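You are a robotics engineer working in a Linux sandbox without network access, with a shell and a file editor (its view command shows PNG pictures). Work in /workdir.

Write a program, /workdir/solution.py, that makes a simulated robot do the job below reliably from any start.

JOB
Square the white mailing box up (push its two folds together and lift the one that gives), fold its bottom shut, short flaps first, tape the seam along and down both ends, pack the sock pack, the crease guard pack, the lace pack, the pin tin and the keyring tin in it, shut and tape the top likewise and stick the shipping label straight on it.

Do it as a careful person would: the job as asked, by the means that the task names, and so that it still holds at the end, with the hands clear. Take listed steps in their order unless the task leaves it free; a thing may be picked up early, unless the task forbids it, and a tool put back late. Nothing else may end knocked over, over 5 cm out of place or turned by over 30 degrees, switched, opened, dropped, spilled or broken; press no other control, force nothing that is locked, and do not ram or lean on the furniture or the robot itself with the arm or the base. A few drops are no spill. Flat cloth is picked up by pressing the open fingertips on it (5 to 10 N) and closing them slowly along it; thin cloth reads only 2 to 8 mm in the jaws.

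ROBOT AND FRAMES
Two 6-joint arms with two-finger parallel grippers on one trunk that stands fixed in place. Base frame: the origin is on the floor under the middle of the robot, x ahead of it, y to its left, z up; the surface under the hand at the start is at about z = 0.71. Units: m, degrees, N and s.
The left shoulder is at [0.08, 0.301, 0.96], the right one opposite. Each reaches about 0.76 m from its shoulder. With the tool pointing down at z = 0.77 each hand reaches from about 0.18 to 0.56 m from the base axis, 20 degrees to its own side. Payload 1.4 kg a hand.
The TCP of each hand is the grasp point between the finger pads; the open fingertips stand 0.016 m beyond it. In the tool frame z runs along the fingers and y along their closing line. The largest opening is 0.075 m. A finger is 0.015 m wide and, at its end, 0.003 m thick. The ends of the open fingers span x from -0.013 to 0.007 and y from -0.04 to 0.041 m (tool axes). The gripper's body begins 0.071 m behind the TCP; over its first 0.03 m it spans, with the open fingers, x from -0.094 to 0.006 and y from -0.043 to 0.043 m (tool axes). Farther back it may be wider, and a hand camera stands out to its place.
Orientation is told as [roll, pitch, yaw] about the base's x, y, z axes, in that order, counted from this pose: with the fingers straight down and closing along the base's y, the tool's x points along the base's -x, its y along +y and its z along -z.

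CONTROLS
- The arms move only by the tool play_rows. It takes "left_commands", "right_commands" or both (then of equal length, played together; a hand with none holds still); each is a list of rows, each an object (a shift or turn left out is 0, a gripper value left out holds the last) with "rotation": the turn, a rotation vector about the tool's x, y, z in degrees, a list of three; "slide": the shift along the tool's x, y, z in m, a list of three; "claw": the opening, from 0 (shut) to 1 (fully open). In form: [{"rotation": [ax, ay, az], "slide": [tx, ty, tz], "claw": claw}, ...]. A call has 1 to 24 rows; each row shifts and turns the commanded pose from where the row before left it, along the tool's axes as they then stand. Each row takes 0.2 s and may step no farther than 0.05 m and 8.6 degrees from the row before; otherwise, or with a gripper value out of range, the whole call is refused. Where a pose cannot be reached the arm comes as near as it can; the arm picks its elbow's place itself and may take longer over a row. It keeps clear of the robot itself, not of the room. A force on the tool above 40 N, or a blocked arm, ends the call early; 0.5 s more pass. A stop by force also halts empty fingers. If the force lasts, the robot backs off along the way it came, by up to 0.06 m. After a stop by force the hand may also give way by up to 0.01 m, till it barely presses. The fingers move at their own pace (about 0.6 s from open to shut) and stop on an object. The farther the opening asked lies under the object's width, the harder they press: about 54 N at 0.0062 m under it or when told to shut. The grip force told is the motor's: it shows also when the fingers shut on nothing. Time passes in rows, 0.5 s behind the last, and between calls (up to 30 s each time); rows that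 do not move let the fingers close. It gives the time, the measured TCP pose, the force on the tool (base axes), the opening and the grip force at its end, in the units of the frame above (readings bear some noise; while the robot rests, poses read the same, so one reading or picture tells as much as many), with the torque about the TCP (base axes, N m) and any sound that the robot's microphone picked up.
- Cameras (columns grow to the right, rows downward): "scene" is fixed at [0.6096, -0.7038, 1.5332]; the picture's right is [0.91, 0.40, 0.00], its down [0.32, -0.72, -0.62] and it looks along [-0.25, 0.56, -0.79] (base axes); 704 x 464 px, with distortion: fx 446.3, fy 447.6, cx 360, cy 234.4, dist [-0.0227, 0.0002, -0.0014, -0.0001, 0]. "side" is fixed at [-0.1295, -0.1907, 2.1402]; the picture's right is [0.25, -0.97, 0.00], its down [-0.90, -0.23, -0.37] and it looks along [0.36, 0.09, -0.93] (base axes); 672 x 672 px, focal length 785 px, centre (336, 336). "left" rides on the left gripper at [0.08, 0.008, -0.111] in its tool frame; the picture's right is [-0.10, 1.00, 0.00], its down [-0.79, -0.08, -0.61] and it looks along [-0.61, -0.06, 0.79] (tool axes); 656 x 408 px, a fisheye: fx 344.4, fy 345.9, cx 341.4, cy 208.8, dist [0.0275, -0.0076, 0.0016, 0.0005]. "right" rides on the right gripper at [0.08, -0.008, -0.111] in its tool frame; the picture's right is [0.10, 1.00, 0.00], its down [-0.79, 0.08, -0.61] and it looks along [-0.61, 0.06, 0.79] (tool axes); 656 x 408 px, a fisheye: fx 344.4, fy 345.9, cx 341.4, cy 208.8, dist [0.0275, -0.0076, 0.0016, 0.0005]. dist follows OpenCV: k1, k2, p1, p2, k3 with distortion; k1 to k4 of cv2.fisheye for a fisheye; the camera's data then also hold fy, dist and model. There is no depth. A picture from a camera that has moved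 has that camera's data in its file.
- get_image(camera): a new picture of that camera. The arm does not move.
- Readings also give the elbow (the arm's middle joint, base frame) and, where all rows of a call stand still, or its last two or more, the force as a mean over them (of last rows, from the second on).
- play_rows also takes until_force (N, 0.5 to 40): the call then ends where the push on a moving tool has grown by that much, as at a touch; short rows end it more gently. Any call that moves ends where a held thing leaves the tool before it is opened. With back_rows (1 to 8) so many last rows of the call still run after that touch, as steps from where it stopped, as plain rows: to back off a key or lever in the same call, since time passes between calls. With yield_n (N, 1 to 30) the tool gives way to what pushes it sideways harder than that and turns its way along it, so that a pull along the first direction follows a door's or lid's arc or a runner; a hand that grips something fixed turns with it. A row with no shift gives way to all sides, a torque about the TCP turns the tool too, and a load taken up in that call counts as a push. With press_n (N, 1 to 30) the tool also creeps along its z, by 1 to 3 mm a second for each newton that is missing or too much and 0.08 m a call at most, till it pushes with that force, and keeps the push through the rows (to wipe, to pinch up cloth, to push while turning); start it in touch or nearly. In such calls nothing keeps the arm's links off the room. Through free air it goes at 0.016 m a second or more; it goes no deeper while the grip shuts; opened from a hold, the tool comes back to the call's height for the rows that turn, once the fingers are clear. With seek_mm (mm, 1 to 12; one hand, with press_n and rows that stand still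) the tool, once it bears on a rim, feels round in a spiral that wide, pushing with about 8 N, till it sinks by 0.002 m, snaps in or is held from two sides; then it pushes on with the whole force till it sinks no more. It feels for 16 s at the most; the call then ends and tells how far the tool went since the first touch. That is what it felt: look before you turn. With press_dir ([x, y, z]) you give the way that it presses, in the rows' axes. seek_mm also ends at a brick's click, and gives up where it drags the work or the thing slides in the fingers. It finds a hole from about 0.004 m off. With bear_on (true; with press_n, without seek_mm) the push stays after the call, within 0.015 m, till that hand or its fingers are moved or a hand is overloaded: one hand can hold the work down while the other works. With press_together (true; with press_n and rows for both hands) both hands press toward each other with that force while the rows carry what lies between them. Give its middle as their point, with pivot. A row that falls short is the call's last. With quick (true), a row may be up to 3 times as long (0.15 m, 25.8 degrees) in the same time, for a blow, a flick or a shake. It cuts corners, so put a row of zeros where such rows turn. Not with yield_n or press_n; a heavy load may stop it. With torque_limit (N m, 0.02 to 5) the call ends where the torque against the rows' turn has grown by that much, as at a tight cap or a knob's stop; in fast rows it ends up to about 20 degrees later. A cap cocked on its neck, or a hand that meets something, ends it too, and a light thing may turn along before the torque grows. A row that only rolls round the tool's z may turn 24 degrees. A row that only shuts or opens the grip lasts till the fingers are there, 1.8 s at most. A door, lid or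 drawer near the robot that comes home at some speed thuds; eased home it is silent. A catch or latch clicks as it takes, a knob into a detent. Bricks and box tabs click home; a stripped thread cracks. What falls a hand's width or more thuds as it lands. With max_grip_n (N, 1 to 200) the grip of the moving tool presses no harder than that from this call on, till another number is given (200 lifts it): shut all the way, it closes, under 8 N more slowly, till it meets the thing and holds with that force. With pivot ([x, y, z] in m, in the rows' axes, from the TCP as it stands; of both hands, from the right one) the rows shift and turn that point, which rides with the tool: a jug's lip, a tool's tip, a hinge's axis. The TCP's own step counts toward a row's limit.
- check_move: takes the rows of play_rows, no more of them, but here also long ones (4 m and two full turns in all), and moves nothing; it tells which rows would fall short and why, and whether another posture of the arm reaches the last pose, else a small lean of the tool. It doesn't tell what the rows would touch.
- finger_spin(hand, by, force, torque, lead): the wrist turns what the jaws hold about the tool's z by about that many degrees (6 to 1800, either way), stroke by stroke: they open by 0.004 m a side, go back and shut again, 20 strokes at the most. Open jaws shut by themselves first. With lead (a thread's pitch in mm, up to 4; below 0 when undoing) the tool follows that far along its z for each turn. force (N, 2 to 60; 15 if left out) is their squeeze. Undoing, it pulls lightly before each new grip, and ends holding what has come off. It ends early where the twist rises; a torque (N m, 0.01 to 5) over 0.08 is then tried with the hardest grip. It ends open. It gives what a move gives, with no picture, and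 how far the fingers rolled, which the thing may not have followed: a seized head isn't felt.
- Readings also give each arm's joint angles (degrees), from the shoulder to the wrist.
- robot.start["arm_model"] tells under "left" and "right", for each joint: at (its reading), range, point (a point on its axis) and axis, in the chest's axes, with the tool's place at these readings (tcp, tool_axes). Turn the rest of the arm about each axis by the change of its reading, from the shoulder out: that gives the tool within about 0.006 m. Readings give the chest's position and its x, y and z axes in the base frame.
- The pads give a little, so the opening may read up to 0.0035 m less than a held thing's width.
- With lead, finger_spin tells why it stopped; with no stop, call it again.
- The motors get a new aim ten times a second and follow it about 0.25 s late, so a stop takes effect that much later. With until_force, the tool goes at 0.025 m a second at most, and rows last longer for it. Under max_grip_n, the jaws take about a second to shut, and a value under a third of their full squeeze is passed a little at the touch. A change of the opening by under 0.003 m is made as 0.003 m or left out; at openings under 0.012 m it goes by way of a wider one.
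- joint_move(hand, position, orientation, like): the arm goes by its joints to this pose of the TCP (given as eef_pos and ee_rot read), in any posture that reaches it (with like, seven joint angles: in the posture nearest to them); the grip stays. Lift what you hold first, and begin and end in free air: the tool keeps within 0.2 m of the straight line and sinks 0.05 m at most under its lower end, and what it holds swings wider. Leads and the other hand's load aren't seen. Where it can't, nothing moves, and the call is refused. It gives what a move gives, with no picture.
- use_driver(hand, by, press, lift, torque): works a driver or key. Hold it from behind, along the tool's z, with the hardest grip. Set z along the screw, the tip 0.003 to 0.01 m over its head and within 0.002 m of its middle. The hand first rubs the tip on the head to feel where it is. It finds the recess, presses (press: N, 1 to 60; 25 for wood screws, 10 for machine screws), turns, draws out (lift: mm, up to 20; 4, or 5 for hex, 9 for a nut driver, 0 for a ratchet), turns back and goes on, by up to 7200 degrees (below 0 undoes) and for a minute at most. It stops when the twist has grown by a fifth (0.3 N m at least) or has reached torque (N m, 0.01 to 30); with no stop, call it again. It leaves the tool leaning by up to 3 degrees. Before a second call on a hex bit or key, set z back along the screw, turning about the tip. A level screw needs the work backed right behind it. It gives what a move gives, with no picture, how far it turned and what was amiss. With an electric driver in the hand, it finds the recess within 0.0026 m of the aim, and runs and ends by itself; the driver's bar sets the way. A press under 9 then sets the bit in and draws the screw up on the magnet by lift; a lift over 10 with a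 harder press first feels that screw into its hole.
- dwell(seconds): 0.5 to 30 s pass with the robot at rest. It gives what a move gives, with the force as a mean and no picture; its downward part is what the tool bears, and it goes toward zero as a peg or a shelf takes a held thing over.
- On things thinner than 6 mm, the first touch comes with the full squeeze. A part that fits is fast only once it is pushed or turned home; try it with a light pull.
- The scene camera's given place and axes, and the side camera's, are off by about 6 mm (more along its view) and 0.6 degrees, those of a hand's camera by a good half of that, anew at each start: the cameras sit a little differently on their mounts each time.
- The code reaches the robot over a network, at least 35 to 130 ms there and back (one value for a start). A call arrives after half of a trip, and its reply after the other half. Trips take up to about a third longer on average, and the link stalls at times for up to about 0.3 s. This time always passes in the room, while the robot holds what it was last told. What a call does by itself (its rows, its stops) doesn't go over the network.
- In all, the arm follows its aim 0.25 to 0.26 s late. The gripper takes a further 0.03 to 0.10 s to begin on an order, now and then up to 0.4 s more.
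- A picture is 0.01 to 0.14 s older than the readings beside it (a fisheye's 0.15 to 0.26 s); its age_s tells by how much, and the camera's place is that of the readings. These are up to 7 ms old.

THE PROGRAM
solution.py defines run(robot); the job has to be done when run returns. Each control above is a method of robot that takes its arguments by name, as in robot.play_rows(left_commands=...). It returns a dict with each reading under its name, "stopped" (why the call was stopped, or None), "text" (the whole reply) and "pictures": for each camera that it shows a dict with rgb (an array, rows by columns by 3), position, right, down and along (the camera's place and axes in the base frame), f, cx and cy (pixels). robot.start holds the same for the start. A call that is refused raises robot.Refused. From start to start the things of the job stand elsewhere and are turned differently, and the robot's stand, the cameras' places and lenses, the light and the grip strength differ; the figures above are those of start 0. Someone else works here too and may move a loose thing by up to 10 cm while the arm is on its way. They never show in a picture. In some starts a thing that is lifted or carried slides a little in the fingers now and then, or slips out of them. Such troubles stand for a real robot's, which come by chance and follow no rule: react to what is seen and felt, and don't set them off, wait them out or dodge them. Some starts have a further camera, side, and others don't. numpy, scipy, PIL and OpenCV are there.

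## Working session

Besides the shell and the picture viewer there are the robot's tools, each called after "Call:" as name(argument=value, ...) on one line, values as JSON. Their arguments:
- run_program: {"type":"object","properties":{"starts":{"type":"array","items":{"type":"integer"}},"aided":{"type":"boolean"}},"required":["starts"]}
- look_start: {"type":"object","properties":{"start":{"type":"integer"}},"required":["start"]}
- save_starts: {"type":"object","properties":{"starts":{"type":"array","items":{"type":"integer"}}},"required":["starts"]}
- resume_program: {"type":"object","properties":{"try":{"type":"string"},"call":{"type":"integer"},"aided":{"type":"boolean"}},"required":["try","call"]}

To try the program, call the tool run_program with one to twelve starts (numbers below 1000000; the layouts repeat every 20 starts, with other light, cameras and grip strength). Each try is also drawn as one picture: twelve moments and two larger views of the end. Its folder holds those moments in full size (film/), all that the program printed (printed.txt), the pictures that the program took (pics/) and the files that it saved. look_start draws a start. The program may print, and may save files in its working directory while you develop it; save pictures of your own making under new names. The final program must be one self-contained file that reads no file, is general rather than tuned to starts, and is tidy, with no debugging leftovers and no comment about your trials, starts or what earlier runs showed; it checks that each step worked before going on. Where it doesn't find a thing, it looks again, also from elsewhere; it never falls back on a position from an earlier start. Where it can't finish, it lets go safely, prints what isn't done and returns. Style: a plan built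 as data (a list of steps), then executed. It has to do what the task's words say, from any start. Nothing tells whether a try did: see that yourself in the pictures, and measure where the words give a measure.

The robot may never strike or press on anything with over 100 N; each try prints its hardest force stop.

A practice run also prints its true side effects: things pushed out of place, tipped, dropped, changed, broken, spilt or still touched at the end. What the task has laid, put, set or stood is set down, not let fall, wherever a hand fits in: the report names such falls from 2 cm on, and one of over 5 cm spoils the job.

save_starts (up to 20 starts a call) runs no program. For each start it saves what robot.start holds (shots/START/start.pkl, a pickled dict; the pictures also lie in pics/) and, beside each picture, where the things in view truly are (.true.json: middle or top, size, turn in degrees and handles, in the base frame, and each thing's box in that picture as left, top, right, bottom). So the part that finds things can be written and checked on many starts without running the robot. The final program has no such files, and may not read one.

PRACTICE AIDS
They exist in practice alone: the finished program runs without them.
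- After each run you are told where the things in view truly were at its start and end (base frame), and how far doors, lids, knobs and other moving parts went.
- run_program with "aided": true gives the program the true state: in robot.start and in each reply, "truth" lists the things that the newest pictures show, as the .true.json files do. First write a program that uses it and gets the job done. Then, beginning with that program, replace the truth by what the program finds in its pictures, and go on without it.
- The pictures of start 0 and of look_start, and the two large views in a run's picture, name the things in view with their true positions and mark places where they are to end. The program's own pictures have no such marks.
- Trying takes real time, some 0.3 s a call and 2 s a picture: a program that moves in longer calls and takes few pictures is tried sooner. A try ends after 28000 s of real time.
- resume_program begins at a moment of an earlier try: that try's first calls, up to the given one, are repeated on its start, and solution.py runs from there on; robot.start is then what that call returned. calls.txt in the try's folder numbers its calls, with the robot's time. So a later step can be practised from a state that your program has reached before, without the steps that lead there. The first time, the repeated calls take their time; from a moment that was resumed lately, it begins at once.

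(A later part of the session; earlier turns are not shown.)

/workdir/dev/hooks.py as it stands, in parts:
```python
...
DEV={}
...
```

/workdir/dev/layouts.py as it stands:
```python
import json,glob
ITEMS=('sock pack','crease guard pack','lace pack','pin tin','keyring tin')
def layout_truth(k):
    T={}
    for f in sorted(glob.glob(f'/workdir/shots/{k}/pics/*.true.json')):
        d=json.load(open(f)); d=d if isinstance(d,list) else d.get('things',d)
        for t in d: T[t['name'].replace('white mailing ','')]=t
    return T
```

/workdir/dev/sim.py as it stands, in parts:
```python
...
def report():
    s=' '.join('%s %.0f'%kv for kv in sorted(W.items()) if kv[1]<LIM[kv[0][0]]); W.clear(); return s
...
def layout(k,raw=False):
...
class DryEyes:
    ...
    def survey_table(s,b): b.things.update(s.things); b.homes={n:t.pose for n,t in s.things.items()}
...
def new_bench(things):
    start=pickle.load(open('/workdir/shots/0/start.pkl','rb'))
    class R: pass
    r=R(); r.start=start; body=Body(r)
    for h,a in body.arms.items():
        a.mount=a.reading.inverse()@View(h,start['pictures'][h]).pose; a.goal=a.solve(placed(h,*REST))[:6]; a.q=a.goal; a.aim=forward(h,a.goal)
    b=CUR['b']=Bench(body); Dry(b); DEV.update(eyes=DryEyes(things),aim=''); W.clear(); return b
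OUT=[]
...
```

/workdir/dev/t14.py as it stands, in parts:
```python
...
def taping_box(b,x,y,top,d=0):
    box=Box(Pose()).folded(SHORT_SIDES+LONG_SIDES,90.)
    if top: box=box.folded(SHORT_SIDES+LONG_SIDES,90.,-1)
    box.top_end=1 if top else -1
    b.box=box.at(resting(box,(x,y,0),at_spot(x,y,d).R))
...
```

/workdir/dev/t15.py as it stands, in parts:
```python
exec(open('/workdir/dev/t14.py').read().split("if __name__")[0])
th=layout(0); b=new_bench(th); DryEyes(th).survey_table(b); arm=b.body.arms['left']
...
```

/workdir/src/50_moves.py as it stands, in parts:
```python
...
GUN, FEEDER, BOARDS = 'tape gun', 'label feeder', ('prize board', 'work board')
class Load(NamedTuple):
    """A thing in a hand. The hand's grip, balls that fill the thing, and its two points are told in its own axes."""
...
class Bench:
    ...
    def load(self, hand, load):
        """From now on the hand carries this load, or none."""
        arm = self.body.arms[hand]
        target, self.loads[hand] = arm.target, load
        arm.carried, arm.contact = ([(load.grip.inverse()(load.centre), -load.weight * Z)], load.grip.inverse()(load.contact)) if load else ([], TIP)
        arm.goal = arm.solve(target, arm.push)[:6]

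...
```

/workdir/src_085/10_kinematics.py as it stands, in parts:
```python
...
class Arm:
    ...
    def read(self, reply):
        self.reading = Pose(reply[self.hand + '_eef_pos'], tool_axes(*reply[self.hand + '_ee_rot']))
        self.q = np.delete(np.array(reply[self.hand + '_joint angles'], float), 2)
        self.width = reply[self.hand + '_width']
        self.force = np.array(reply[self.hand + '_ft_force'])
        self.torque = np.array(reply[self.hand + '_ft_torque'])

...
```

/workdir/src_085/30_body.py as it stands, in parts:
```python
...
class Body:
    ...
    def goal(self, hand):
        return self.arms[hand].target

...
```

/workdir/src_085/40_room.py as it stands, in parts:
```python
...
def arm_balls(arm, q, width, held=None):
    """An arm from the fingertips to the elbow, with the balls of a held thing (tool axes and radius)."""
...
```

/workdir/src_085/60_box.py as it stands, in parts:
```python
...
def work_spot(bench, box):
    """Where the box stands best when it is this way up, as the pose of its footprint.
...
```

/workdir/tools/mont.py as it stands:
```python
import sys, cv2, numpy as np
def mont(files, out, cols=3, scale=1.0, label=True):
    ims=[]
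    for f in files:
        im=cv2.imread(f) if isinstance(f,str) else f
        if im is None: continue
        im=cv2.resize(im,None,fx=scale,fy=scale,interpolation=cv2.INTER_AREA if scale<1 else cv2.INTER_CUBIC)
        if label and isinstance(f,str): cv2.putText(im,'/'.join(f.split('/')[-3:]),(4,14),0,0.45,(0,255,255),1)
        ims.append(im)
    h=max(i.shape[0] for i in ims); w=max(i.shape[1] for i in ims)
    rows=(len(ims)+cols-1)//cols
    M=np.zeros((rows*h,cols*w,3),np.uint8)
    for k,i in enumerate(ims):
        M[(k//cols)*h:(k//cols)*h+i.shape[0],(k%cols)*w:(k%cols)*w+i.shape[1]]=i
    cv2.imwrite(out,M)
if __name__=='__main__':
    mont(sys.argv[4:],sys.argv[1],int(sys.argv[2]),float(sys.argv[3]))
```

```bash
cd /workdir && cat dev/hooks.py dev/sim.py dev/looks.py dev/t14.py dev/t2.py dev/full.py tools/build.py
```

```text
# ================= DEV ONLY
import os,sys,pickle,time,glob,json,traceback
np.set_printoptions(precision=3,suppress=True,linewidth=200)
_G=globals()
class _P(pickle.Pickler):
    def persistent_id(s,o):
        if isinstance(o,type) and _G.get(o.__name__) is o and o.__module__==_P.__module__: return o.__name__
class _U(pickle.Unpickler):
    def persistent_load(s,n): return _G[n]
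def pdump(o,f):
    with open(f,'wb') as h: _P(h).dump(o)
def pload(f):
    with open(f,'rb') as h: return _U(h).load()
class Spy:
    def __init__(s,robot):
        s.r=robot; s.start=robot.start; s.Refused=robot.Refused; s.last=robot.start; s.truth={}; s.n=0; s.note(robot.start); s.body=None; s.extra={}
        s.log='/workdir/state/%d_%d.log'%(time.time(),os.getpid())
    def __reduce__(s): return (dict,())
    def note(s,r):
        for t in r.get('truth') or []: s.truth[t['name'].replace('white mailing ','')]=t
    def __getattr__(s,name):
        f=getattr(s.r,name)
        def g(**kw):
            r=f(**kw); s.note(r); s.n+=1
            if 'time' in r:
                s.last=r
                if s.body is not None: s.dump()
            ex={k:v for k,v in r.items() if not(k.endswith(('_eef_pos','_ee_rot','_ft_force','_ft_torque','_width','_grip_force','_joint angles','_elbow','_mean force')) or k in('stopped','text','time','truth','pictures','chest position','chest axes','taken') or 'allow a turn' in k or (k,str(v))==('heard','rip') or k in('stops so far','head pan, tilt'))}
            if ex or r.get('stopped'): print('  !!',s.n,r.get('time'),name,ex,r.get('stopped'))
            return r
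        return g
    def dump(s):
        import io
        b=io.BytesIO(); _P(b).dump((s.body,s.extra)); r=s.last
        with open(s.log,'ab') as h: pickle.dump((np.r_[r['left_eef_pos'],r['right_eef_pos']],r['time'],s.n,b.getvalue()),h)
def load_state(spy):
    import io
    best=None; here=np.r_[spy.start['left_eef_pos'],spy.start['right_eef_pos']]
    for f in sorted(glob.glob('/workdir/state/*.log'))[::-1][:60]:
        with open(f,'rb') as h:
            while True:
                try: p,t,n,b=pickle.load(h)
                except Exception: break
                d=np.abs(p-here).max()+abs(t-spy.start['time'])*1e-3
                if best is None or d<=best[0]-(0 if best[3]==f else 1e-9): best=(d,n,b,f)
        if best and best[0]<3e-4: break
    if best is None or best[0]>0.008: body,extra,n=pload(glob.glob('/workdir/state/*_t64.pkl')[0])[0],{},41; assert abs(spy.start['time']-64)<1,best and best[0]
    else: body,extra=_U(io.BytesIO(best[2])).load(); n=best[1]
    body.sounds=[]; body.robot=spy; spy.n=n; spy.body=body; spy.extra=extra
    for a in body.arms.values(): a.read(spy.start)
    print('== RESUMED',n); return body,extra
def crop(v,c,half=60,s=5,g=0.7,step=10):
    x0,y0=int(c[0]-half),int(c[1]-half)
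    M=np.array([[s,0,-x0*s],[0,s,-y0*s]],float)
    im=cv2.warpAffine(cv2.cvtColor(v.rgb,cv2.COLOR_RGB2BGR),M,(2*half*s,2*half*s),flags=cv2.INTER_CUBIC); im=(255*(im/255.)**g).astype(np.uint8)
    for k in range(-(-x0//step)*step,x0+2*half,step): cv2.line(im,((k-x0)*s,0),((k-x0)*s,6),(0,255,255)); k%(2*step) or cv2.putText(im,str(k),((k-x0)*s-12,18),0,0.4,(0,255,255))
    for k in range(-(-y0//step)*step,y0+2*half,step): cv2.line(im,(0,(k-y0)*s),(6,(k-y0)*s),(0,255,255)); k%(2*step) or cv2.putText(im,str(k),(8,(k-y0)*s+4),0,0.4,(0,255,255))
    return im,(lambda p:tuple(np.round((np.array(p)-[x0,y0])*s).astype(int).tolist()))
def tri(obs):
    A=np.zeros((3,3));b=np.zeros(3)
    for v,px in obs:
        r=v.pose.R@v.bearings(np.array(px,float)); P=np.eye(3)-np.outer(r,r); A+=P; b+=P@v.pose.p
    p=np.linalg.solve(A,b); return p,[np.linalg.norm(v.project(p)-px).round(1) for v,px in obs]
SIDES={'left':(1,0),'right':(-1,0),'front':(0,-1),'back':(0,1)}
def truth_box(T,guess=None,say=True):
    T={k:t for k,t in T.items()}; obs=[]; box=Box(Pose())
    for n in ('box right wall','box left wall'):
        if n in T: box.corner=180-T[n]['now']
    if 'box back wall' in T: box.corner=T['box back wall']['now']
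    if guess is not None: box.flaps=dict(guess.flaps)
    for n,sd in SIDES.items():
        k='box' if n=='front' else f'box {n} wall'
        if k in T: obs.append((box.wall(sd)[0](CARD/2*Y),T[k]['centre']))
        for e,en in ((-1,'bottom'),(1,'top')):
            k=f'box {n} {en} flap'
            if k in T: box.flaps[sd,e]=T[k]['now']; obs.append((box.flap(sd,e)((0,0,FLAP/2)),T[k]['centre']))
    a,b=(np.array(v) for v in zip(*obs)); r,rs=Rotation.align_vectors(b-b.mean(0),a-a.mean(0)); R=r.as_matrix()
    box.pose=Pose(b.mean(0)-R@a.mean(0),R)
    if say: print('   box',box.pose.p,'u',R[:,0].round(2),'w',R[:,2].round(2),'yaw %.1f corner %.1f'%(heading(R[:,0]),box.corner),'fit mm %.1f/%d'%(np.abs(box.pose(a)-b).max()*1000,len(a)),*[e+':'+','.join('%.0f'%box.flaps[sd,k] for sd in SIDES.values()) for e,k in(('B',-1),('T',1))])
    return box

DEV={}
def fmt(a):
    if isinstance(a,(float,np.floating)): return '%.4g'%a
    return str(a)
def note(*a,look=0,cams=('scene',),verbose=0):
    if 'spy' in DEV: print(DEV['spy'].n,*map(fmt,a),file=open('notes.txt','a'))
    if 'spy' not in DEV or verbose>DEV.get('v',0) or a[0] in('posture','clamp','packing') and a[-1]>0: return
    print('   ',*map(fmt,a),flush=True)
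    if look: glance(DEV['bench'])
def contacts(tag): pass
def begin(bench,aim):
    DEV['aim']=aim
    if 'spy' in DEV: mark(bench.body,aim.replace(' ','_')+'#%d'%bench.attempt)
def mark(body,tag): body.robot.dump(); print('== MARK',tag,'call',body.robot.n,'time',body.robot.last['time'],'cpu %.0f'%time.process_time(),flush=True)
LEAFLET_PARTS0=[Block(Pose(R=ry(32))@Pose((0.05,0,0.15)),(0.1,0.42,0.3))]
def true_thing(name,T,belief=None):
    """what the truth says, in the program's terms"""
    flat=lambda t,turn_by:Pose(t['centre'],rz(t['yaw']+turn_by))
    if name=='box':
        b=truth_box(T,say=False); sx=np.sign(b.pose.R[1,0]); sz=belief.top_end if belief else 1; sy=sx*sz
        o=Box(b.pose@Pose(R=np.diag([sx,sy,sz])),90+sz*(b.corner-90)); o.top_end=sz; names={v:k for k,v in SIDES.items()}
        for (side,end) in o.flaps:
            k=((int(sx*side[0]),int(sy*side[1])),int(sz*end))
            o.flaps[side,end]=b.flaps[k] if 'box %s %s flap'%(names[k[0]],'top' if k[1]>0 else 'bottom') in T or not belief else belief.flaps[side,end]
        return o.upright()
    if name==GUN: return Thing(flat(T['red tape gun'],0)@Pose((.0366,.0099,0)),GUN_PARTS)
    if name==FEEDER: return Thing(flat(T['shipping label'],90) if 'shipping label' in T and abs(T['shipping label']['centre'][2]-.791)<.003 else flat(T['label feeder'],90)@Pose((-.026,0,.038)),FEEDER_PARTS)
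    if name in GOODS: return Item(flat(T[name],0),GOODS[name].size,GOODS[name].round)
    if name in BOARDS:
        t=T['prize board' if name==BOARDS[0] else 'tan work board']; return Thing(flat(t,0),[Block(Pose(),t['size'])])
    foot=flat(T['mailing box leaflet'],90)@Pose((-.103,0,-.133))
    if name=='leaflet': return Thing(foot,LEAFLET_PARTS0)
    return Thing(Pose((foot.p[0]-.34,0,TABLE)),[block_between((0,-1,-.1),(1,1,0))])
ALL=lambda:('box',GUN,FEEDER,*GOODS,*BOARDS,'leaflet','table')
def brief(name,t):
    s='%s %.3f %.3f %.3f yaw %.1f'%(name,*t.pose.p,heading(t.pose.axis(0)))
    if name=='box': s+=' cor %.0f top %s '%(t.corner,t.top.round(1))+' '.join(','.join('%.0f'%t.flaps[sd,e] for sd in SHORT_SIDES+LONG_SIDES) for e in(1,-1))
    return s
def directions_for(bench,name):
    if name=='box': return {h:(125*SIDE[h],48) for h in HANDS if not bench.loads[h]}
    if name in GOODS: return {'left':(160,85 if is_packed(name,bench) else 70)}
    return {'right':(170,62)}
class TrueEyes:
    """stand-in for perception: takes the same pictures, believes the truth"""
    def fresh(s): DEV['spy'].truth={}
    def T(s): return DEV['spy'].truth
    def record(s,kind,name,bench,views,true):
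        meta=[{k:v for k,v in vars(w).items() if k!='rgb'} for w in views]
        with open('looks.log','ab') as h: _P(h).dump(dict(kind=kind,name=name,aim=DEV.get('aim'),views=meta,things=dict(bench.things),loads=dict(bench.loads),arms=bench.body.arms,true=true,T=dict(s.T()),time=DEV['spy'].last['time']))
    def survey_table(s,bench):
        views=survey(bench.body)+[bench.body.look('scene')]
        T=s.T(); known=pload('/workdir/dev/layout_T.pkl'); far=lambda K:sum(np.linalg.norm(np.subtract(K[n]['centre'],T[n]['centre'])) for n in('box','sock pack','shipping label','lace pack') if n in T and n in K)
        DEV['spy'].truth={**min(known,key=far),**T}
        true={n:true_thing(n,s.T()) for n in ALL()}; s.record('survey',None,bench,views,true)
        bench.things.update(true); bench.homes={n:t.pose for n,t in true.items()}
    def seen(s,bench,name):
        try: return true_thing(name,s.T(),bench.things[name])
        except Exception as e: note('no truth for',name,repr(e)); return None
    def find(s,bench,name):
        s.fresh(); d=directions_for(bench,name)
        if name=='box' and 'seam' in DEV['aim']: d={h:(112*SIDE[h],35) for h in HANDS}
        views=look_over(bench,bench.things[name].points(),d); t=s.seen(bench,name); s.record('find',name,bench,views,t)
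        if t: note('found',brief(name,t),'off %.0f mm %.1f deg'%tuple(np.array(t.pose.gap(bench.things[name].pose))*(1000,1)) if name!='box' or t.top_end==bench.box.top_end else ''); bench.things[name]=t
        if name=='box': bench.taped='seam' in DEV['aim'] and DEV.get('cut')==DEV['aim']
    def confirm(s,bench,name):
        s.fresh(); bench.body.stay(HANDS,rest=1); views=glance(bench); t=s.seen(bench,name); s.record('confirm',name,bench,views,t)
        if t and (np.linalg.norm(t.pose.p-bench.things[name].pose.p)>0.006 or (not getattr(t,'round',0) and abs(wrap(heading(t.pose.axis(0))-heading(bench.things[name].pose.axis(0)),180))>3)):
            note('moved',brief(name,t)); bench.things[name]=t; raise Failed(f'the {name} has been moved')
    def look_at_grip(s,bench,hand):
        bench.keep_hold(hand); s.fresh(); views=[bench.body.look(hand)]; t=s.T().get('red tape gun'); l=bench.loads[hand]; d=None
        if t: d=(bench.body.pose(hand)@l.grip.inverse()).inverse()(np.array(t['centre']))-(-.0366,-.0099,0)
        s.record('grip',hand,bench,views,d)
        if t and 'handles' in t:
            h=(bench.body.pose(hand)@l.grip.inverse()).inverse()(np.array(t['handles'][0])); c=d+(-.0366,-.0099,0); R=ry(-angle_of(c[0]-h[0],c[2]-h[2]))
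            move=Pose((c-R@vec(-.0366,-.0099,0))*(1,0,1),R); note('grip',hand,(d*1000).round(),-angle_of(c[0]-h[0],c[2]-h[2])); bench.load(hand,l._replace(grip=move.inverse()@l.grip))
    def look_at_label(s,bench):
        if 'stick' in DEV['aim']:
            s.find(bench,'box'); t=s.T().get('shipping label')
            if t: p=bench.box.pose.inverse()(t['centre'])-DECK*Z; note('label',(p*1000).round(),wrap(t['yaw']-heading(bench.box.pose.axis(0))+90,180),t['tilt']); bench.labelled=abs(p[2])<.004
        else: s.fresh(); s.record('label',None,bench,glance(bench),None)
_look=Body.look
def _counted(s,name):
    v=_look(s,name); v.index=DEV['pics']=DEV.get('pics',-1)+1; v.state={h:(a.goal.copy(),a.width) for h,a in s.arms.items()}; return v
Body.look=_counted
_tape=tape_seam
def _tape_seam(bench): _tape(bench); DEV['cut']=DEV['aim']
PLAN=[st._replace(act=_tape_seam) if st.act is _tape else st for st in PLAN]
def play_plan(robot,first=None,last=None,eyes=TrueEyes):
    spy=Spy(robot); aims=[st.aim for st in PLAN]; index=lambda t:next(i for i,a in enumerate(aims) if t in a)
    if robot.start['time']>0.5: body,extra=load_state(spy); bench=extra['bench']; i0=index(first) if first else extra['step']
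    else: body=spy.body=Body(spy); bench=spy.extra['bench']=Bench(body); i0=0
    DEV.update(spy=spy,bench=bench,eyes=eyes(),aim='')
    for i in range(i0,index(last)+1 if last else len(PLAN)):
        spy.extra['step']=i
        try: achieve(bench,PLAN[i])
        except Failed as e: print('STOPPED',e); mark(body,'stopped'); return
    if not last: clear_hands(bench)
    mark(body,'end'); print('.\n'*0,end='')
def offline(run_dir,call):
    import io
    t=float([l for l in open(run_dir+'/calls.txt') if l.split()[0]==str(call)][0].split()[1])
    for f in sorted(glob.glob('/workdir/state/*.log'))[::-1]:
        with open(f,'rb') as h:
            while True:
                try: p,tt,n,b=pickle.load(h)
                except Exception: break
                if abs(n-call)<90 and abs(tt-t)<0.051: return _U(io.BytesIO(b)).load()[1]['bench']
# offline perfect robot on any layout
exec(open('/workdir/dev/env.py').read()); exec(open('/workdir/dev/layouts.py').read())
class Nominal:
    offsets=np.zeros(6); base=Pose()
    def __init__(s,h): s.hand=h
W={}; CUR={}
def low(k,v): W[k]=min(W.get(k,999),float(np.min(v)))
LIM={'j':4,'k':9,'r':5,'a':5}
def report():
    s=' '.join('%s %.0f'%kv for kv in sorted(W.items()) if kv[1]<LIM[kv[0][0]]); W.clear(); return s
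_play=Body.play; _commands=Body.commands
def play(s,goals,claw=None,**kw):
    b=CUR['b']; count=max(len(x) for x in goals.values()); B={}; aim=DEV.get('aim','')
    if claw is not None:
        for h in goals: s.arms[h].width=s.robot.w[h]=s.robot.stop(h,claw[h] if isinstance(claw,dict) else claw)
    for h,a in s.arms.items():
        q=stretched([a.state,*goals.get(h,[a.state])],count)[:,:6]; B[h]=b.balls(h,q)
        if h in goals:
            skip=['box','table']+[n for n in b.things if n in aim or (n==FEEDER and 'label' in aim)]
            own=arm_balls(a,q,a.width); low('j'+h[0],joint_margin(q))
            for n,t in b.things.items():
                if n not in skip and not b.holder(n) and not (n in GOODS and 'stick' in aim): low('r'+h[0]+':'+n.split()[0],1000*(B[h] if 'pack' not in aim and 'gun' not in aim else own).without_tips().clear_of(t.blocks()))
    if 'gun' not in aim:
        ap=1000*B['left'].apart_from(B['right']); low('apart',ap)
        if ap.min()<-5: OUT.append('   apart %.0f in '%ap.min()+'>'.join(f.name for f in traceback.extract_stack()[-6:-1]))
    return _play(s,goals,claw,**kw)
def commands(s,h,st):
    out=_commands(s,h,st); P=Pose([p.p for p in out],np.array([p.R for p in out]))
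    B=arm_balls(Nominal(h),inverse(h,P),s.arms[h].width); d=distances(ROBOT_BLOCKS,B.centres)-B.radii; i=np.unravel_index(d.argmin(),d.shape); low('k%s%d@%.2f'%(h[0],i[1],round(B.centres[i][2]*20)/20),1000*d.min()); return out
Body.play=play; Body.commands=commands
class Dry:
    Refused=KeyError
    def __init__(s,bench): s.b=bench; s.t=0; s.w={h:0.075 for h in HANDS}; s.n=0; bench.body.robot=s
    def stop(s,h,w):
        aim=DEV.get('aim',''); l=s.b.loads[h]
        if l: return max(w,l.width-.001)
        if 'gun' in aim: return max(w,.022)
        for n,g in GOODS.items():
            if n in aim: return max(w,g.size[1]-.001)
        return w
    def reply(s):
        r={'stopped':None,'heard':'rip snap'}; s.n+=1
        for h,a in s.b.body.arms.items():
            P=forward(h,a.goal); e=Rotation.from_matrix(P.R@np.diag([-1.,1,-1])).as_euler('xyz',degrees=True)
            r.update({h+'_eef_pos':P.p,h+'_ee_rot':e,h+'_joint angles':np.insert(a.goal,2,0),h+'_width':s.w[h],h+'_ft_force':-a.push,h+'_ft_torque':0*Z})
        return r
    def play_rows(s,**kw): s.t+=0.6+0.2*max(len(kw.get(h+'_commands',[])) for h in HANDS); return s.reply()
    def dwell(s,seconds): s.t+=seconds; return s.reply()
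_tg=[0]
def tip_gap(body): _tg[0]-=0.003; return _tg[0]
def glance(*a): return []
def layout(k,raw=False):
    T=layout_truth(k); L=T['shipping label']; lab=Pose(L['centre'],rz(L['yaw']+90))
    a=np.array([(.445,.37,0),(.35,.375,0),(.26,.38,0),(.405,.25,0),(.29,.255,0)])-(.35,.325,0); have=[i for i,n in enumerate(ITEMS) if n in T]
    bb=np.array([T[ITEMS[i]]['centre'] for i in have])*(1,1,0); a=a[have]; a0,b0=a-a.mean(0),bb-bb.mean(0)
    yaw=angle_of((a0*b0).sum(),cross(a0,b0)[:,2].sum()); board=Pose(bb.mean(0)-rz(yaw)@a.mean(0)+.713*Z,rz(yaw))
    sh=np.round(((lab.p[:2]-(.37,-.512))+(board.p[:2]-(.35,.325)))/2/.05)*.05
    mk=lambda P,yaw,size=None:dict(centre=P,yaw=yaw,size=size); y=L['yaw']
    T.update({'prize board':mk(board.p,yaw-90,(.25,.3,.006)),'tan work board':mk(lab((-.005,.072,-.078)),y,(.29,.35,.006)),'red tape gun':mk(lab((-.007,.147,-.046)),y+90),
              'mailing box leaflet':mk(vec(.603+sh[0],.03+sh[1],.843),-90)})
    T.update(EXTRA.get(k,{}))
    return T if raw else {n:true_thing(n,T) for n in ALL()}
EXTRA=pload('/workdir/dev/extra.pkl') if os.path.exists('/workdir/dev/extra.pkl') else {}
class DryEyes:
    def __init__(s,things): s.things=things
    def survey_table(s,b): b.things.update(s.things); b.homes={n:t.pose for n,t in s.things.items()}
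    def find(s,b,name):
        d=directions_for(b,name)
        if name=='box' and 'seam' in DEV['aim']: d={h:(112*SIDE[h],35) for h in HANDS}
        look_over(b,b.things[name].points(),d)
        if name=='box':
            b.taped='seam' in DEV['aim']
            if 'tack' in DEV['aim']: b.box=b.box.folded(SHORT_SIDES,90.)
    def confirm(s,b,name): pass
    def look_at_grip(s,b,h): pass
    def look_at_label(s,b): b.labelled='stick' in DEV['aim']
def new_bench(things):
    start=pickle.load(open('/workdir/shots/0/start.pkl','rb'))
    class R: pass
    r=R(); r.start=start; body=Body(r)
    for h,a in body.arms.items():
        a.mount=a.reading.inverse()@View(h,start['pictures'][h]).pose; a.goal=a.solve(placed(h,*REST))[:6]; a.q=a.goal; a.aim=forward(h,a.goal)
    b=CUR['b']=Bench(body); Dry(b); DEV.update(eyes=DryEyes(things),aim=''); W.clear(); return b
OUT=[]
def begin(b,aim):
    r=report()
    if r: OUT.append('%s: %s'%(DEV['aim'],r))
    DEV['aim']=aim; CUR['acts']=CUR.get('acts',[])+[aim]
def note(*a,look=0,cams=0,verbose=0):
    if a[0] in('clamp','posture','packing','meet') and a[-1]<0.1 or CUR.get('talk'): OUT.append('   %s| '%DEV['aim']+' '.join(map(fmt,a)))
def dry_job(things,first=None,last=None,b=None):
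    b=b or new_bench(things); OUT.clear(); CUR['acts']=[]; aims=[st.aim for st in PLAN]; index=lambda t:next(i for i,a in enumerate(aims) if t in a)
    for st in PLAN[index(first) if first else 0:index(last)+1 if last else None]:
        try: achieve(b,st._replace(tries=2 if st.act is roll_box else 1))
        except Failed as e: OUT.append('STOPPED %s'%e); break
    begin(b,'end'); return b
exec(open('/workdir/dev/env.py').read())
def read_looks(run):
    d=glob.glob('/workdir/runs/%s*'%run)[0]; files=[f for f in sorted(glob.glob(d+'/pics/*.png'),key=lambda f:int(os.path.basename(f).split('_')[0])) if not os.path.basename(f).startswith('000_')]; out=[]
    with open(d+'/looks.log','rb') as h:
        while True:
            try: L=_U(h).load()
            except EOFError: break
            vs=[]
            for m in L['views']:
                v=View.__new__(View); v.__dict__.update(m); v.file=files[v.index]; assert v.name in v.file,(v.name,v.file); vs.append(v)
            L['views']=vs; out.append(L)
    return out
def pics(L):
    for v in L['views']: v.rgb=cv2.cvtColor(cv2.imread(v.file),cv2.COLOR_BGR2RGB)
    return L['views']
def states_of(run):
    import io
    d=glob.glob('/workdir/runs/%s*'%run)[0]; times={round(float(l.split()[1]),1) for l in open(d+'/calls.txt') if l.split()[0].isdigit()}; best=None
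    for f in sorted(glob.glob('/workdir/state/*.log'))[::-1][:14]:
        rec=[]
        with open(f,'rb') as h:
            while True:
                try: rec.append(pickle.load(h))
                except Exception: break
        sc=sum(round(r[1],1) in times for r in rec)-3*sum(round(r[1],1) not in times for r in rec)
        if best is None or sc>best[0]: best=(sc,rec)
    return {r[2]:(r[1],(lambda b:lambda:_U(io.BytesIO(b)).load()[1]['bench'])(r[3])) for r in best[1]}
def tape_trace(S,a,z):
    for n in range(a,z+1):
        if n in S:
            b=S[n][1](); arm=b.body.arms['left']; r=b.body.arms['right']; ins=b.box.pose.inverse(); f=lambda p:((ins(p)-DECK*Z)*1000).round().astype(int)
            g=(ins@arm.pose@TAPING_GRIP.inverse()); lead=angle_of(-g.R[2,0],-g.R[0,0])
            print(n,'aim',f(arm.target(arm.contact)),'at',f(arm.pose(arm.contact)),'lead %.0f'%lead,'push',(ins.R@arm.push).round(1),'F',(ins.R@arm.force).round(),'w%.1f'%(arm.width*1000),'R',(ins.R@r.miss*1000).round().astype(int),b.body.heard[:22] if b.body.heard!='None' else '')
exec(open('/workdir/dev/sim.py').read())
def at_spot(x,y,d=0): return Pose((x,y,TABLE),rz(90+d+heading(vec(x-.06,y))/2))
def taping_box(b,x,y,top,d=0):
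    box=Box(Pose()).folded(SHORT_SIDES+LONG_SIDES,90.)
    if top: box=box.folded(SHORT_SIDES+LONG_SIDES,90.,-1)
    box.top_end=1 if top else -1
    b.box=box.at(resting(box,(x,y,0),at_spot(x,y,d).R))
def try_tape(k,x,y,top,d=0,acts=(tack_seam,tape_seam)):
    th=layout(k); b=new_bench(th); b.survey=DryEyes(th).survey_table(b); taping_box(b,x,y,top,d); DEV['aim']='tape'; OUT.clear()
    b.load('left',Load(GUN,TAPING_GRIP,.023,GUN_BALLS,GUN_WEIGHT,GUN_CENTRE,ROLLER)); b.body.arms['left'].width=.022; o=''
    for act in acts:
        try: act(b); o+=' | '+report()
        except Failed as e: o+=' | FAILED '+'>'.join('%s:%d'%(f.name,f.lineno) for f in traceback.extract_tb(e.__traceback__)[1:4]); W.clear()
    print(k,x,y,top,d,o,*OUT,flush=True); return b
if __name__=='__main__' and len(sys.argv)>1:
    for a in eval(sys.argv[1]): try_tape(*a)
exec(open('/workdir/dev/sim.py').read())
for k in map(int,sys.argv[1:]):
    t=time.process_time(); th=layout(k); b=dry_job(th); s=work_spot(b,b.box); f=flat_spot(b)
    print('== %d'%k,'flat %.3f %.3f %.0f'%(*f.p[:2],heading(f.axis(0))),'spot %.3f %.3f %.0f'%(*s.p[:2],heading(s.axis(0))),'robot %.0f s, %d calls, cpu %.0f'%(b.body.robot.t,b.body.robot.n,time.process_time()-t),[a.split()[0] for a in CUR['acts'] if a.split()[0] in('draw','push','set')]); print('\n'.join(OUT),flush=True)
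def run(robot): play_plan(robot)
import sys,glob
parts=[open(f).read() for f in sorted(glob.glob('/workdir/src/*.py'))]
for f in sys.argv[1:]: parts.append(open('/workdir/dev/'+f).read())
open('/workdir/solution.py','w').write(''.join(parts)); compile(''.join(parts),'s','exec')
```

```bash
cd /workdir && sed -n 150,290p src/10_kinematics.py; cat dev/env.py
```

```text
# ---------------------------------------------------------------- the arms

JOINT_LOW = vec(-148, -88, 16, -87, 3, -117)
JOINT_HIGH = vec(173, 118, 174, 87, 177, 117)
JOINT_PACE = vec(5, 4, 4, 7, 7, 7)
JOINT_LAG = vec(0, 0, 0, 1.2, 1.2, 1.2)
STIFFNESS = np.radians(vec(80, 80, 80, 10, 10, 10))
DEAD_BAND = vec(0.25, 0.95, 0.85, 0.7, 0.8, 0.55)
FLEX = vec(0.03, 0.05, 0.03, 0.47, 0.7, 0.5)
BACKLASH = vec(0.16, 0.05, 0.02, 0.02, 0.08, 0.05)
TIP = vec(-0.003, 0, 0.016)
FLANGE_TO_TCP = vec(0.1663, 0, -0.044)
FLANGE_TO_TOOL = np.array([[0, 0, 1.0], [0, 1, 0], [-1, 0, 0]])


def shoulder(hand):
    return vec(0.06, 0.3 * SIDE[hand], 0.96)


def chain(hand, q):
    """The tool's pose, and a point on each joint's axis and that axis."""
    s = SIDE[hand]
    q = np.moveaxis(q, -1, 0)
    base = rz(-s * q[0])
    upper = base @ ry(q[1])
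    fore = base @ ry(q[1] + q[2] - 90)
    wrist = base @ ry(q[1] + q[2] + q[3] - 90)
    neck = wrist @ rz(s * (q[4] - 90))
    flange = neck @ rx(-s * q[5])
    links = shoulder(hand), 0.02 * base[..., 0], 0.264 * upper[..., 2], fore @ vec(0.245, 0, 0.06), 0.074 * wrist[..., 0], 0 * Z
    points = np.cumsum(np.swapaxes(triple(*links), -1, -2), axis=-2)
    axes = triple(-s * Z, base[..., 1], base[..., 1], base[..., 1], s * wrist[..., 2], -s * neck[..., 0])
    return Pose(points[..., 5, :] + flange @ FLANGE_TO_TCP, flange @ FLANGE_TO_TOOL), points, np.swapaxes(axes, -1, -2)


def forward(hand, q):
    return chain(hand, q)[0]


def inverse(hand, pose):
    """Joint angles for a tool pose; out of reach they lie beyond the joints' limits."""
    s = SIDE[hand]
    flange = pose.R @ FLANGE_TO_TOOL.T
    centre = pose.p - flange @ FLANGE_TO_TCP - shoulder(hand)
    yaw = heading(centre)
    M = rz(-yaw) @ flange
    swing = np.degrees(np.arcsin(np.clip(M[..., 1, 0], -1, 1)))
    pitch = wrap(angle_of(M[..., 0, 0], -M[..., 2, 0]) - 60) + 60
    out = np.hypot(centre[..., 0], centre[..., 1]) - 0.02 - 0.074 * cos(pitch)
    up = centre[..., 2] + 0.074 * sin(pitch)
    upper, fore = 0.264, np.hypot(0.245, 0.06)
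    c = (out ** 2 + up ** 2 - upper ** 2 - fore ** 2) / (2 * upper * fore)
    bend = np.degrees(np.arccos(np.clip(c, -1, 1)) - np.arccosh(np.maximum(c, 1)))
    lean = angle_of(up, out) - angle_of(upper + fore * cos(bend), fore * sin(bend))
    elbow = bend + angle_of(0.245, 0.06)
    return triple(-s * yaw, lean, elbow, pitch - lean - elbow + 90, 90 + s * swing, -s * angle_of(M[..., 1, 1], -M[..., 1, 2]))


def joint_margin(q):
    return np.minimum(q - JOINT_LOW, JOINT_HIGH - q).min(axis=-1)


def joint_torques(hand, q, forces):
    """Torques of forces (base axes) at points (tool axes) about the six joints."""
    tool, points, axes = chain(hand, q)
    return sum((dot(cross(tool(at)[..., None, :] - points, force), axes) for at, force in forces), np.zeros(6))


def own_weight_torques(hand, q):
    tool, points, axes = chain(hand, q)
    centres = np.vstack([(points[1:4] + points[2:5]) / 2, points[4] + 0.04 * tool.R[:, 2], tool((-0.029, 0, -0.09))])
    weights = np.triu(np.ones((6, 6)))[:, 1:] * vec(11.8, 9.8, 3.9, 3.4, 5.9)
    levers = weights @ centres - weights.sum(axis=1)[:, None] * points
    return np.sum(cross(levers, -Z) * axes, axis=1)


class Arm:
    """What is known of one arm: its calibration, its readings, its last command and its load.

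    A state of the arm is six joint angles and the force with which its point of contact pushes."""

    def __init__(self, hand, reply):
        self.hand = hand
        self.offsets = np.zeros(6)
        self.base = Pose()
        self.mount = None
        self.carried = []
        self.contact, self.push = TIP, np.zeros(3)
        self.trim = np.zeros(6)
        self.slide = np.zeros(6)
        self.read(reply)
        self.aim = self.reading
        self.goal = self.q

    def read(self, reply):
        self.reading = Pose(reply[self.hand + '_eef_pos'], tool_axes(*reply[self.hand + '_ee_rot']))
        self.q = np.delete(np.array(reply[self.hand + '_joint angles'], float), 2)
        self.width = reply[self.hand + '_width']
        self.force = np.array(reply[self.hand + '_ft_force'])
        self.torque = np.array(reply[self.hand + '_ft_torque'])

    @property
    def state(self):
        return np.r_[self.goal, self.push]

    def load(self, q, push):
        """Joint torques from what the hand carries and from the force with which it pushes."""
        return joint_torques(self.hand, q, self.carried + [(self.contact, -push)])

    def sag(self, q, push):
        return FLEX * (own_weight_torques(self.hand, q) + self.load(q, push))

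    def link_angles(self):
        return self.q + self.sag(self.q, self.push) - BACKLASH * self.slide

    @property
    def pose(self):
        return self.base @ forward(self.hand, self.link_angles() + self.offsets)

    @property
    def target(self):
        return self.base @ forward(self.hand, self.goal + self.offsets + self.sag(self.goal, self.push))

    @property
    def miss(self):
        """How far the point of contact is from where it was sent."""
        return self.pose(self.contact) - self.target(self.contact)

    def roughly(self, poses):
        return inverse(self.hand, self.base.inverse() @ poses) - self.offsets

    def solve(self, pose, push=np.zeros(3)):
        """The state that puts the tool at a pose while it pushes with this force."""
        q = self.roughly(pose)
        return np.r_[q - self.sag(q, push), push]
import glob,os
os.environ['OPENBLAS_NUM_THREADS']='1'
for _f in sorted(glob.glob('/workdir/src/*.py'))+['/workdir/dev/hooks.py']: exec(compile(open(_f).read(),_f,'exec'))
sys.path.insert(0,'/workdir/tools')
from mont import mont
```

```bash
cd /workdir
python3 - <<'E'
import re
s=open('dev/sim.py').read()
s=s.replace("if 'gun' in aim: return max(w,.022)","if 'gun' in aim: return max(w,.022 if h=='right' else .05)")
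s=s.replace("if 'gun' not in aim:\n        ap=","if 1:\n        ap=")
s=s.replace("if ap.min()<-5: OUT","if ap.min()<-5 and 'gun' not in aim: OUT")
open('dev/sim.py','w').write(s)
s=open('dev/t14.py').read()
s=s.replace("b.load('left',Load(GUN","b.load('right',Load(GUN").replace("b.body.arms['left'].width=.022","b.body.arms['right'].width=.022")
open('dev/t14.py','w').write(s)
E
cat > dev/t22.py <<'E'
exec(open('/workdir/dev/t14.py').read().replace("if __name__","if 0 and __name__"))
# handover dry run
for k in map(int,sys.argv[1:]):
    th=layout(k); b=new_bench(th); DryEyes(th).survey_table(b); taping_box(b,.37,0,0); s=work_spot(b,b.box); taping_box(b,*s.p[:2],0); DEV['aim']='gun'; OUT.clear(); CUR['talk']=1
    _g=grip_gun
    def grip_gun(bench,hand,gun,grip):
        _g(bench,hand,gun,grip); A={h:arm_balls(a,a.goal,a.width) for h,a in bench.body.arms.items()}
        d=np.linalg.norm(A['left'].centres[:,None]-A['right'].centres,axis=-1)-A['left'].radii[:,None]-A['right'].radii
        OUT.append('  %s took: apart %.0f %s q %s %s'%(hand,d.min()*1000,np.unravel_index(d.argmin(),d.shape),bench.body.arms['left'].goal.round(),bench.body.arms['right'].goal.round()))
    for act in fetch_gun,return_gun:
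        try: act(b); OUT.append(act.__name__+' '+report()+' t %.0f'%b.body.robot.t)
        except Failed as e: OUT.append('FAILED %s'%e+'>'.join('%s:%d'%(f.name,f.lineno) for f in traceback.extract_tb(e.__traceback__)[1:4]))
    grip_gun=_g
    print(k,*OUT,sep='\n')
E
time python3 dev/t22.py 0 7 12
```

```text
0
   gun| viewpoint right [   0.74   -0.1     0.   -162.3   -10.14  -19.95] 2.946
   gun| gripped right 0.022
  right took: apart 581 (np.int64(36), np.int64(36)) q [-31.   0. 101.  75.  86. -46.] [-15.  34. 122.  31.  92. -15.]
   gun| meet [  0.494  -0.198   1.023  20.61  -48.838   8.612] 0.9211
   gun| gripped left 0.05
  left took: apart 25 (np.int64(2), np.int64(13)) q [37. 41. 66.  2. 56. 31.] [  1.   3. 116.  23.  69. -17.]
   gun| meet [  0.489   0.15    0.944 106.44   49.263  96.81 ] 0.77
   gun| gripped right 0.022
  right took: apart 145 (np.int64(2), np.int64(3)) q [ -7.  33.  97.  45.  25. 100.] [30. 25. 79. 18. 81. 45.]
fetch_gun apart -9 rr:tape 2 t 62
   gun| meet [  0.378   0.15    0.964 109.628  53.205  97.517] 0.7778
   gun| gripped left 0.05
  left took: apart 141 (np.int64(2), np.int64(3)) q [-10.  10. 129.  36.  20.  99.] [40.  8. 93. 23. 89. 46.]
   gun| meet [  0.467  -0.153   1.015  27.946 -31.1    13.516] 0.9357
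   gun| gripped right 0.022
  right took: apart 22 (np.int64(2), np.int64(13)) q [35. 29. 89. -6. 59. 50.] [  7.  11.  98.  53.  69. -23.]
return_gun apart -7 rr:tape 2 t 117
7
   gun| viewpoint right [  -0.19    0.      0.   -165.92   33.03  -15.43] 2.974
   gun| gripped right 0.022
  right took: apart 668 (np.int64(36), np.int64(36)) q [-31.   0. 101.  75.  86. -46.] [-23.  64.  62.  61.  93. -23.]
   gun| meet [  0.434  -0.157   0.998  -2.037 -19.779  21.953] 0.9176
   gun| gripped left 0.05
  left took: apart 23 (np.int64(2), np.int64(13)) q [33. 54. 40. 45. 33. 30.] [ 12.   1. 112.  50.  71.  11.]
   gun| meet [  0.404   0.15    0.997 105.537  38.809  92.617] 0.561
   gun| gripped right 0.022
  right took: apart 142 (np.int64(2), np.int64(3)) q [ -7.   6. 113.  53.  36. 102.] [ 32.   6. 103.   5.  75.  53.]
fetch_gun apart -10 rr:tape 4 t 56
   gun| meet [  0.404   0.15    1.004 104.398  42.511  90.88 ] 0.5656
   gun| gripped left 0.05
  left took: apart 140 (np.int64(2), np.int64(3)) q [ -7.   6. 114.  50.  32. 102.] [ 33.   6. 100.  11.  79.  50.]
   gun| meet [  0.374  -0.176   0.974  22.661 -31.344  26.01 ] 0.9587
   gun| gripped right 0.022
  right took: apart 22 (np.int64(2), np.int64(13)) q [47. 21. 99. -0. 72. 52.] [ -0.  -2. 126.  46.  57. -29.]
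return_gun apart -7 rr:tape 4 t 116
12
   gun| viewpoint right [  0.09   3.62  -0.   -52.34  11.79 -18.3 ] 2.907
   gun| gripped right 0.022
  right took: apart 541 (np.int64(36), np.int64(36)) q [-31.   0. 101.  75.  86. -46.] [ -2.  30. 133.  31.  91.  -2.]
   gun| meet [  0.447   0.14    1.072  -1.628 -57.087  53.277] 0.9108
   gun| gripped left 0.05
  left took: apart 16 (np.int64(2), np.int64(13)) q [ 9.  2. 87. 48. 59. -5.] [44. 25. 93.  4. 73. 20.]
   gun| meet [  0.377   0.15    0.942 112.096  52.094 101.724] 0.8039
   gun| gripped right 0.022
  right took: apart 145 (np.int64(2), np.int64(3)) q [-10.  15. 129.  37.  22.  97.] [39.  9. 96. 20. 88. 48.]
fetch_gun apart -8 kr28@0.85 -2 rr:tape 1 t 65
   gun| meet [  0.377   0.15    0.942 112.096  52.094 101.724] 0.8322
   gun| gripped left 0.05
  left took: apart 140 (np.int64(2), np.int64(3)) q [-10.  15. 129.  36.  21.  97.] [39. 10. 95. 21. 88. 47.]
   gun| meet [  0.548  -0.09    1.028  43.921 -53.001 -11.302] 0.9099
   gun| gripped right 0.022
  right took: apart 16 (np.int64(2), np.int64(13)) q [ 25.  32.  93. -29.  51.  32.] [ 17.  20.  93.  27.  84. -18.]
return_gun apart -7 kr28@0.85 -2 rr:tape 1 t 125
real	0m59.994s
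user	0m50.657s
sys	0m9.250s
```

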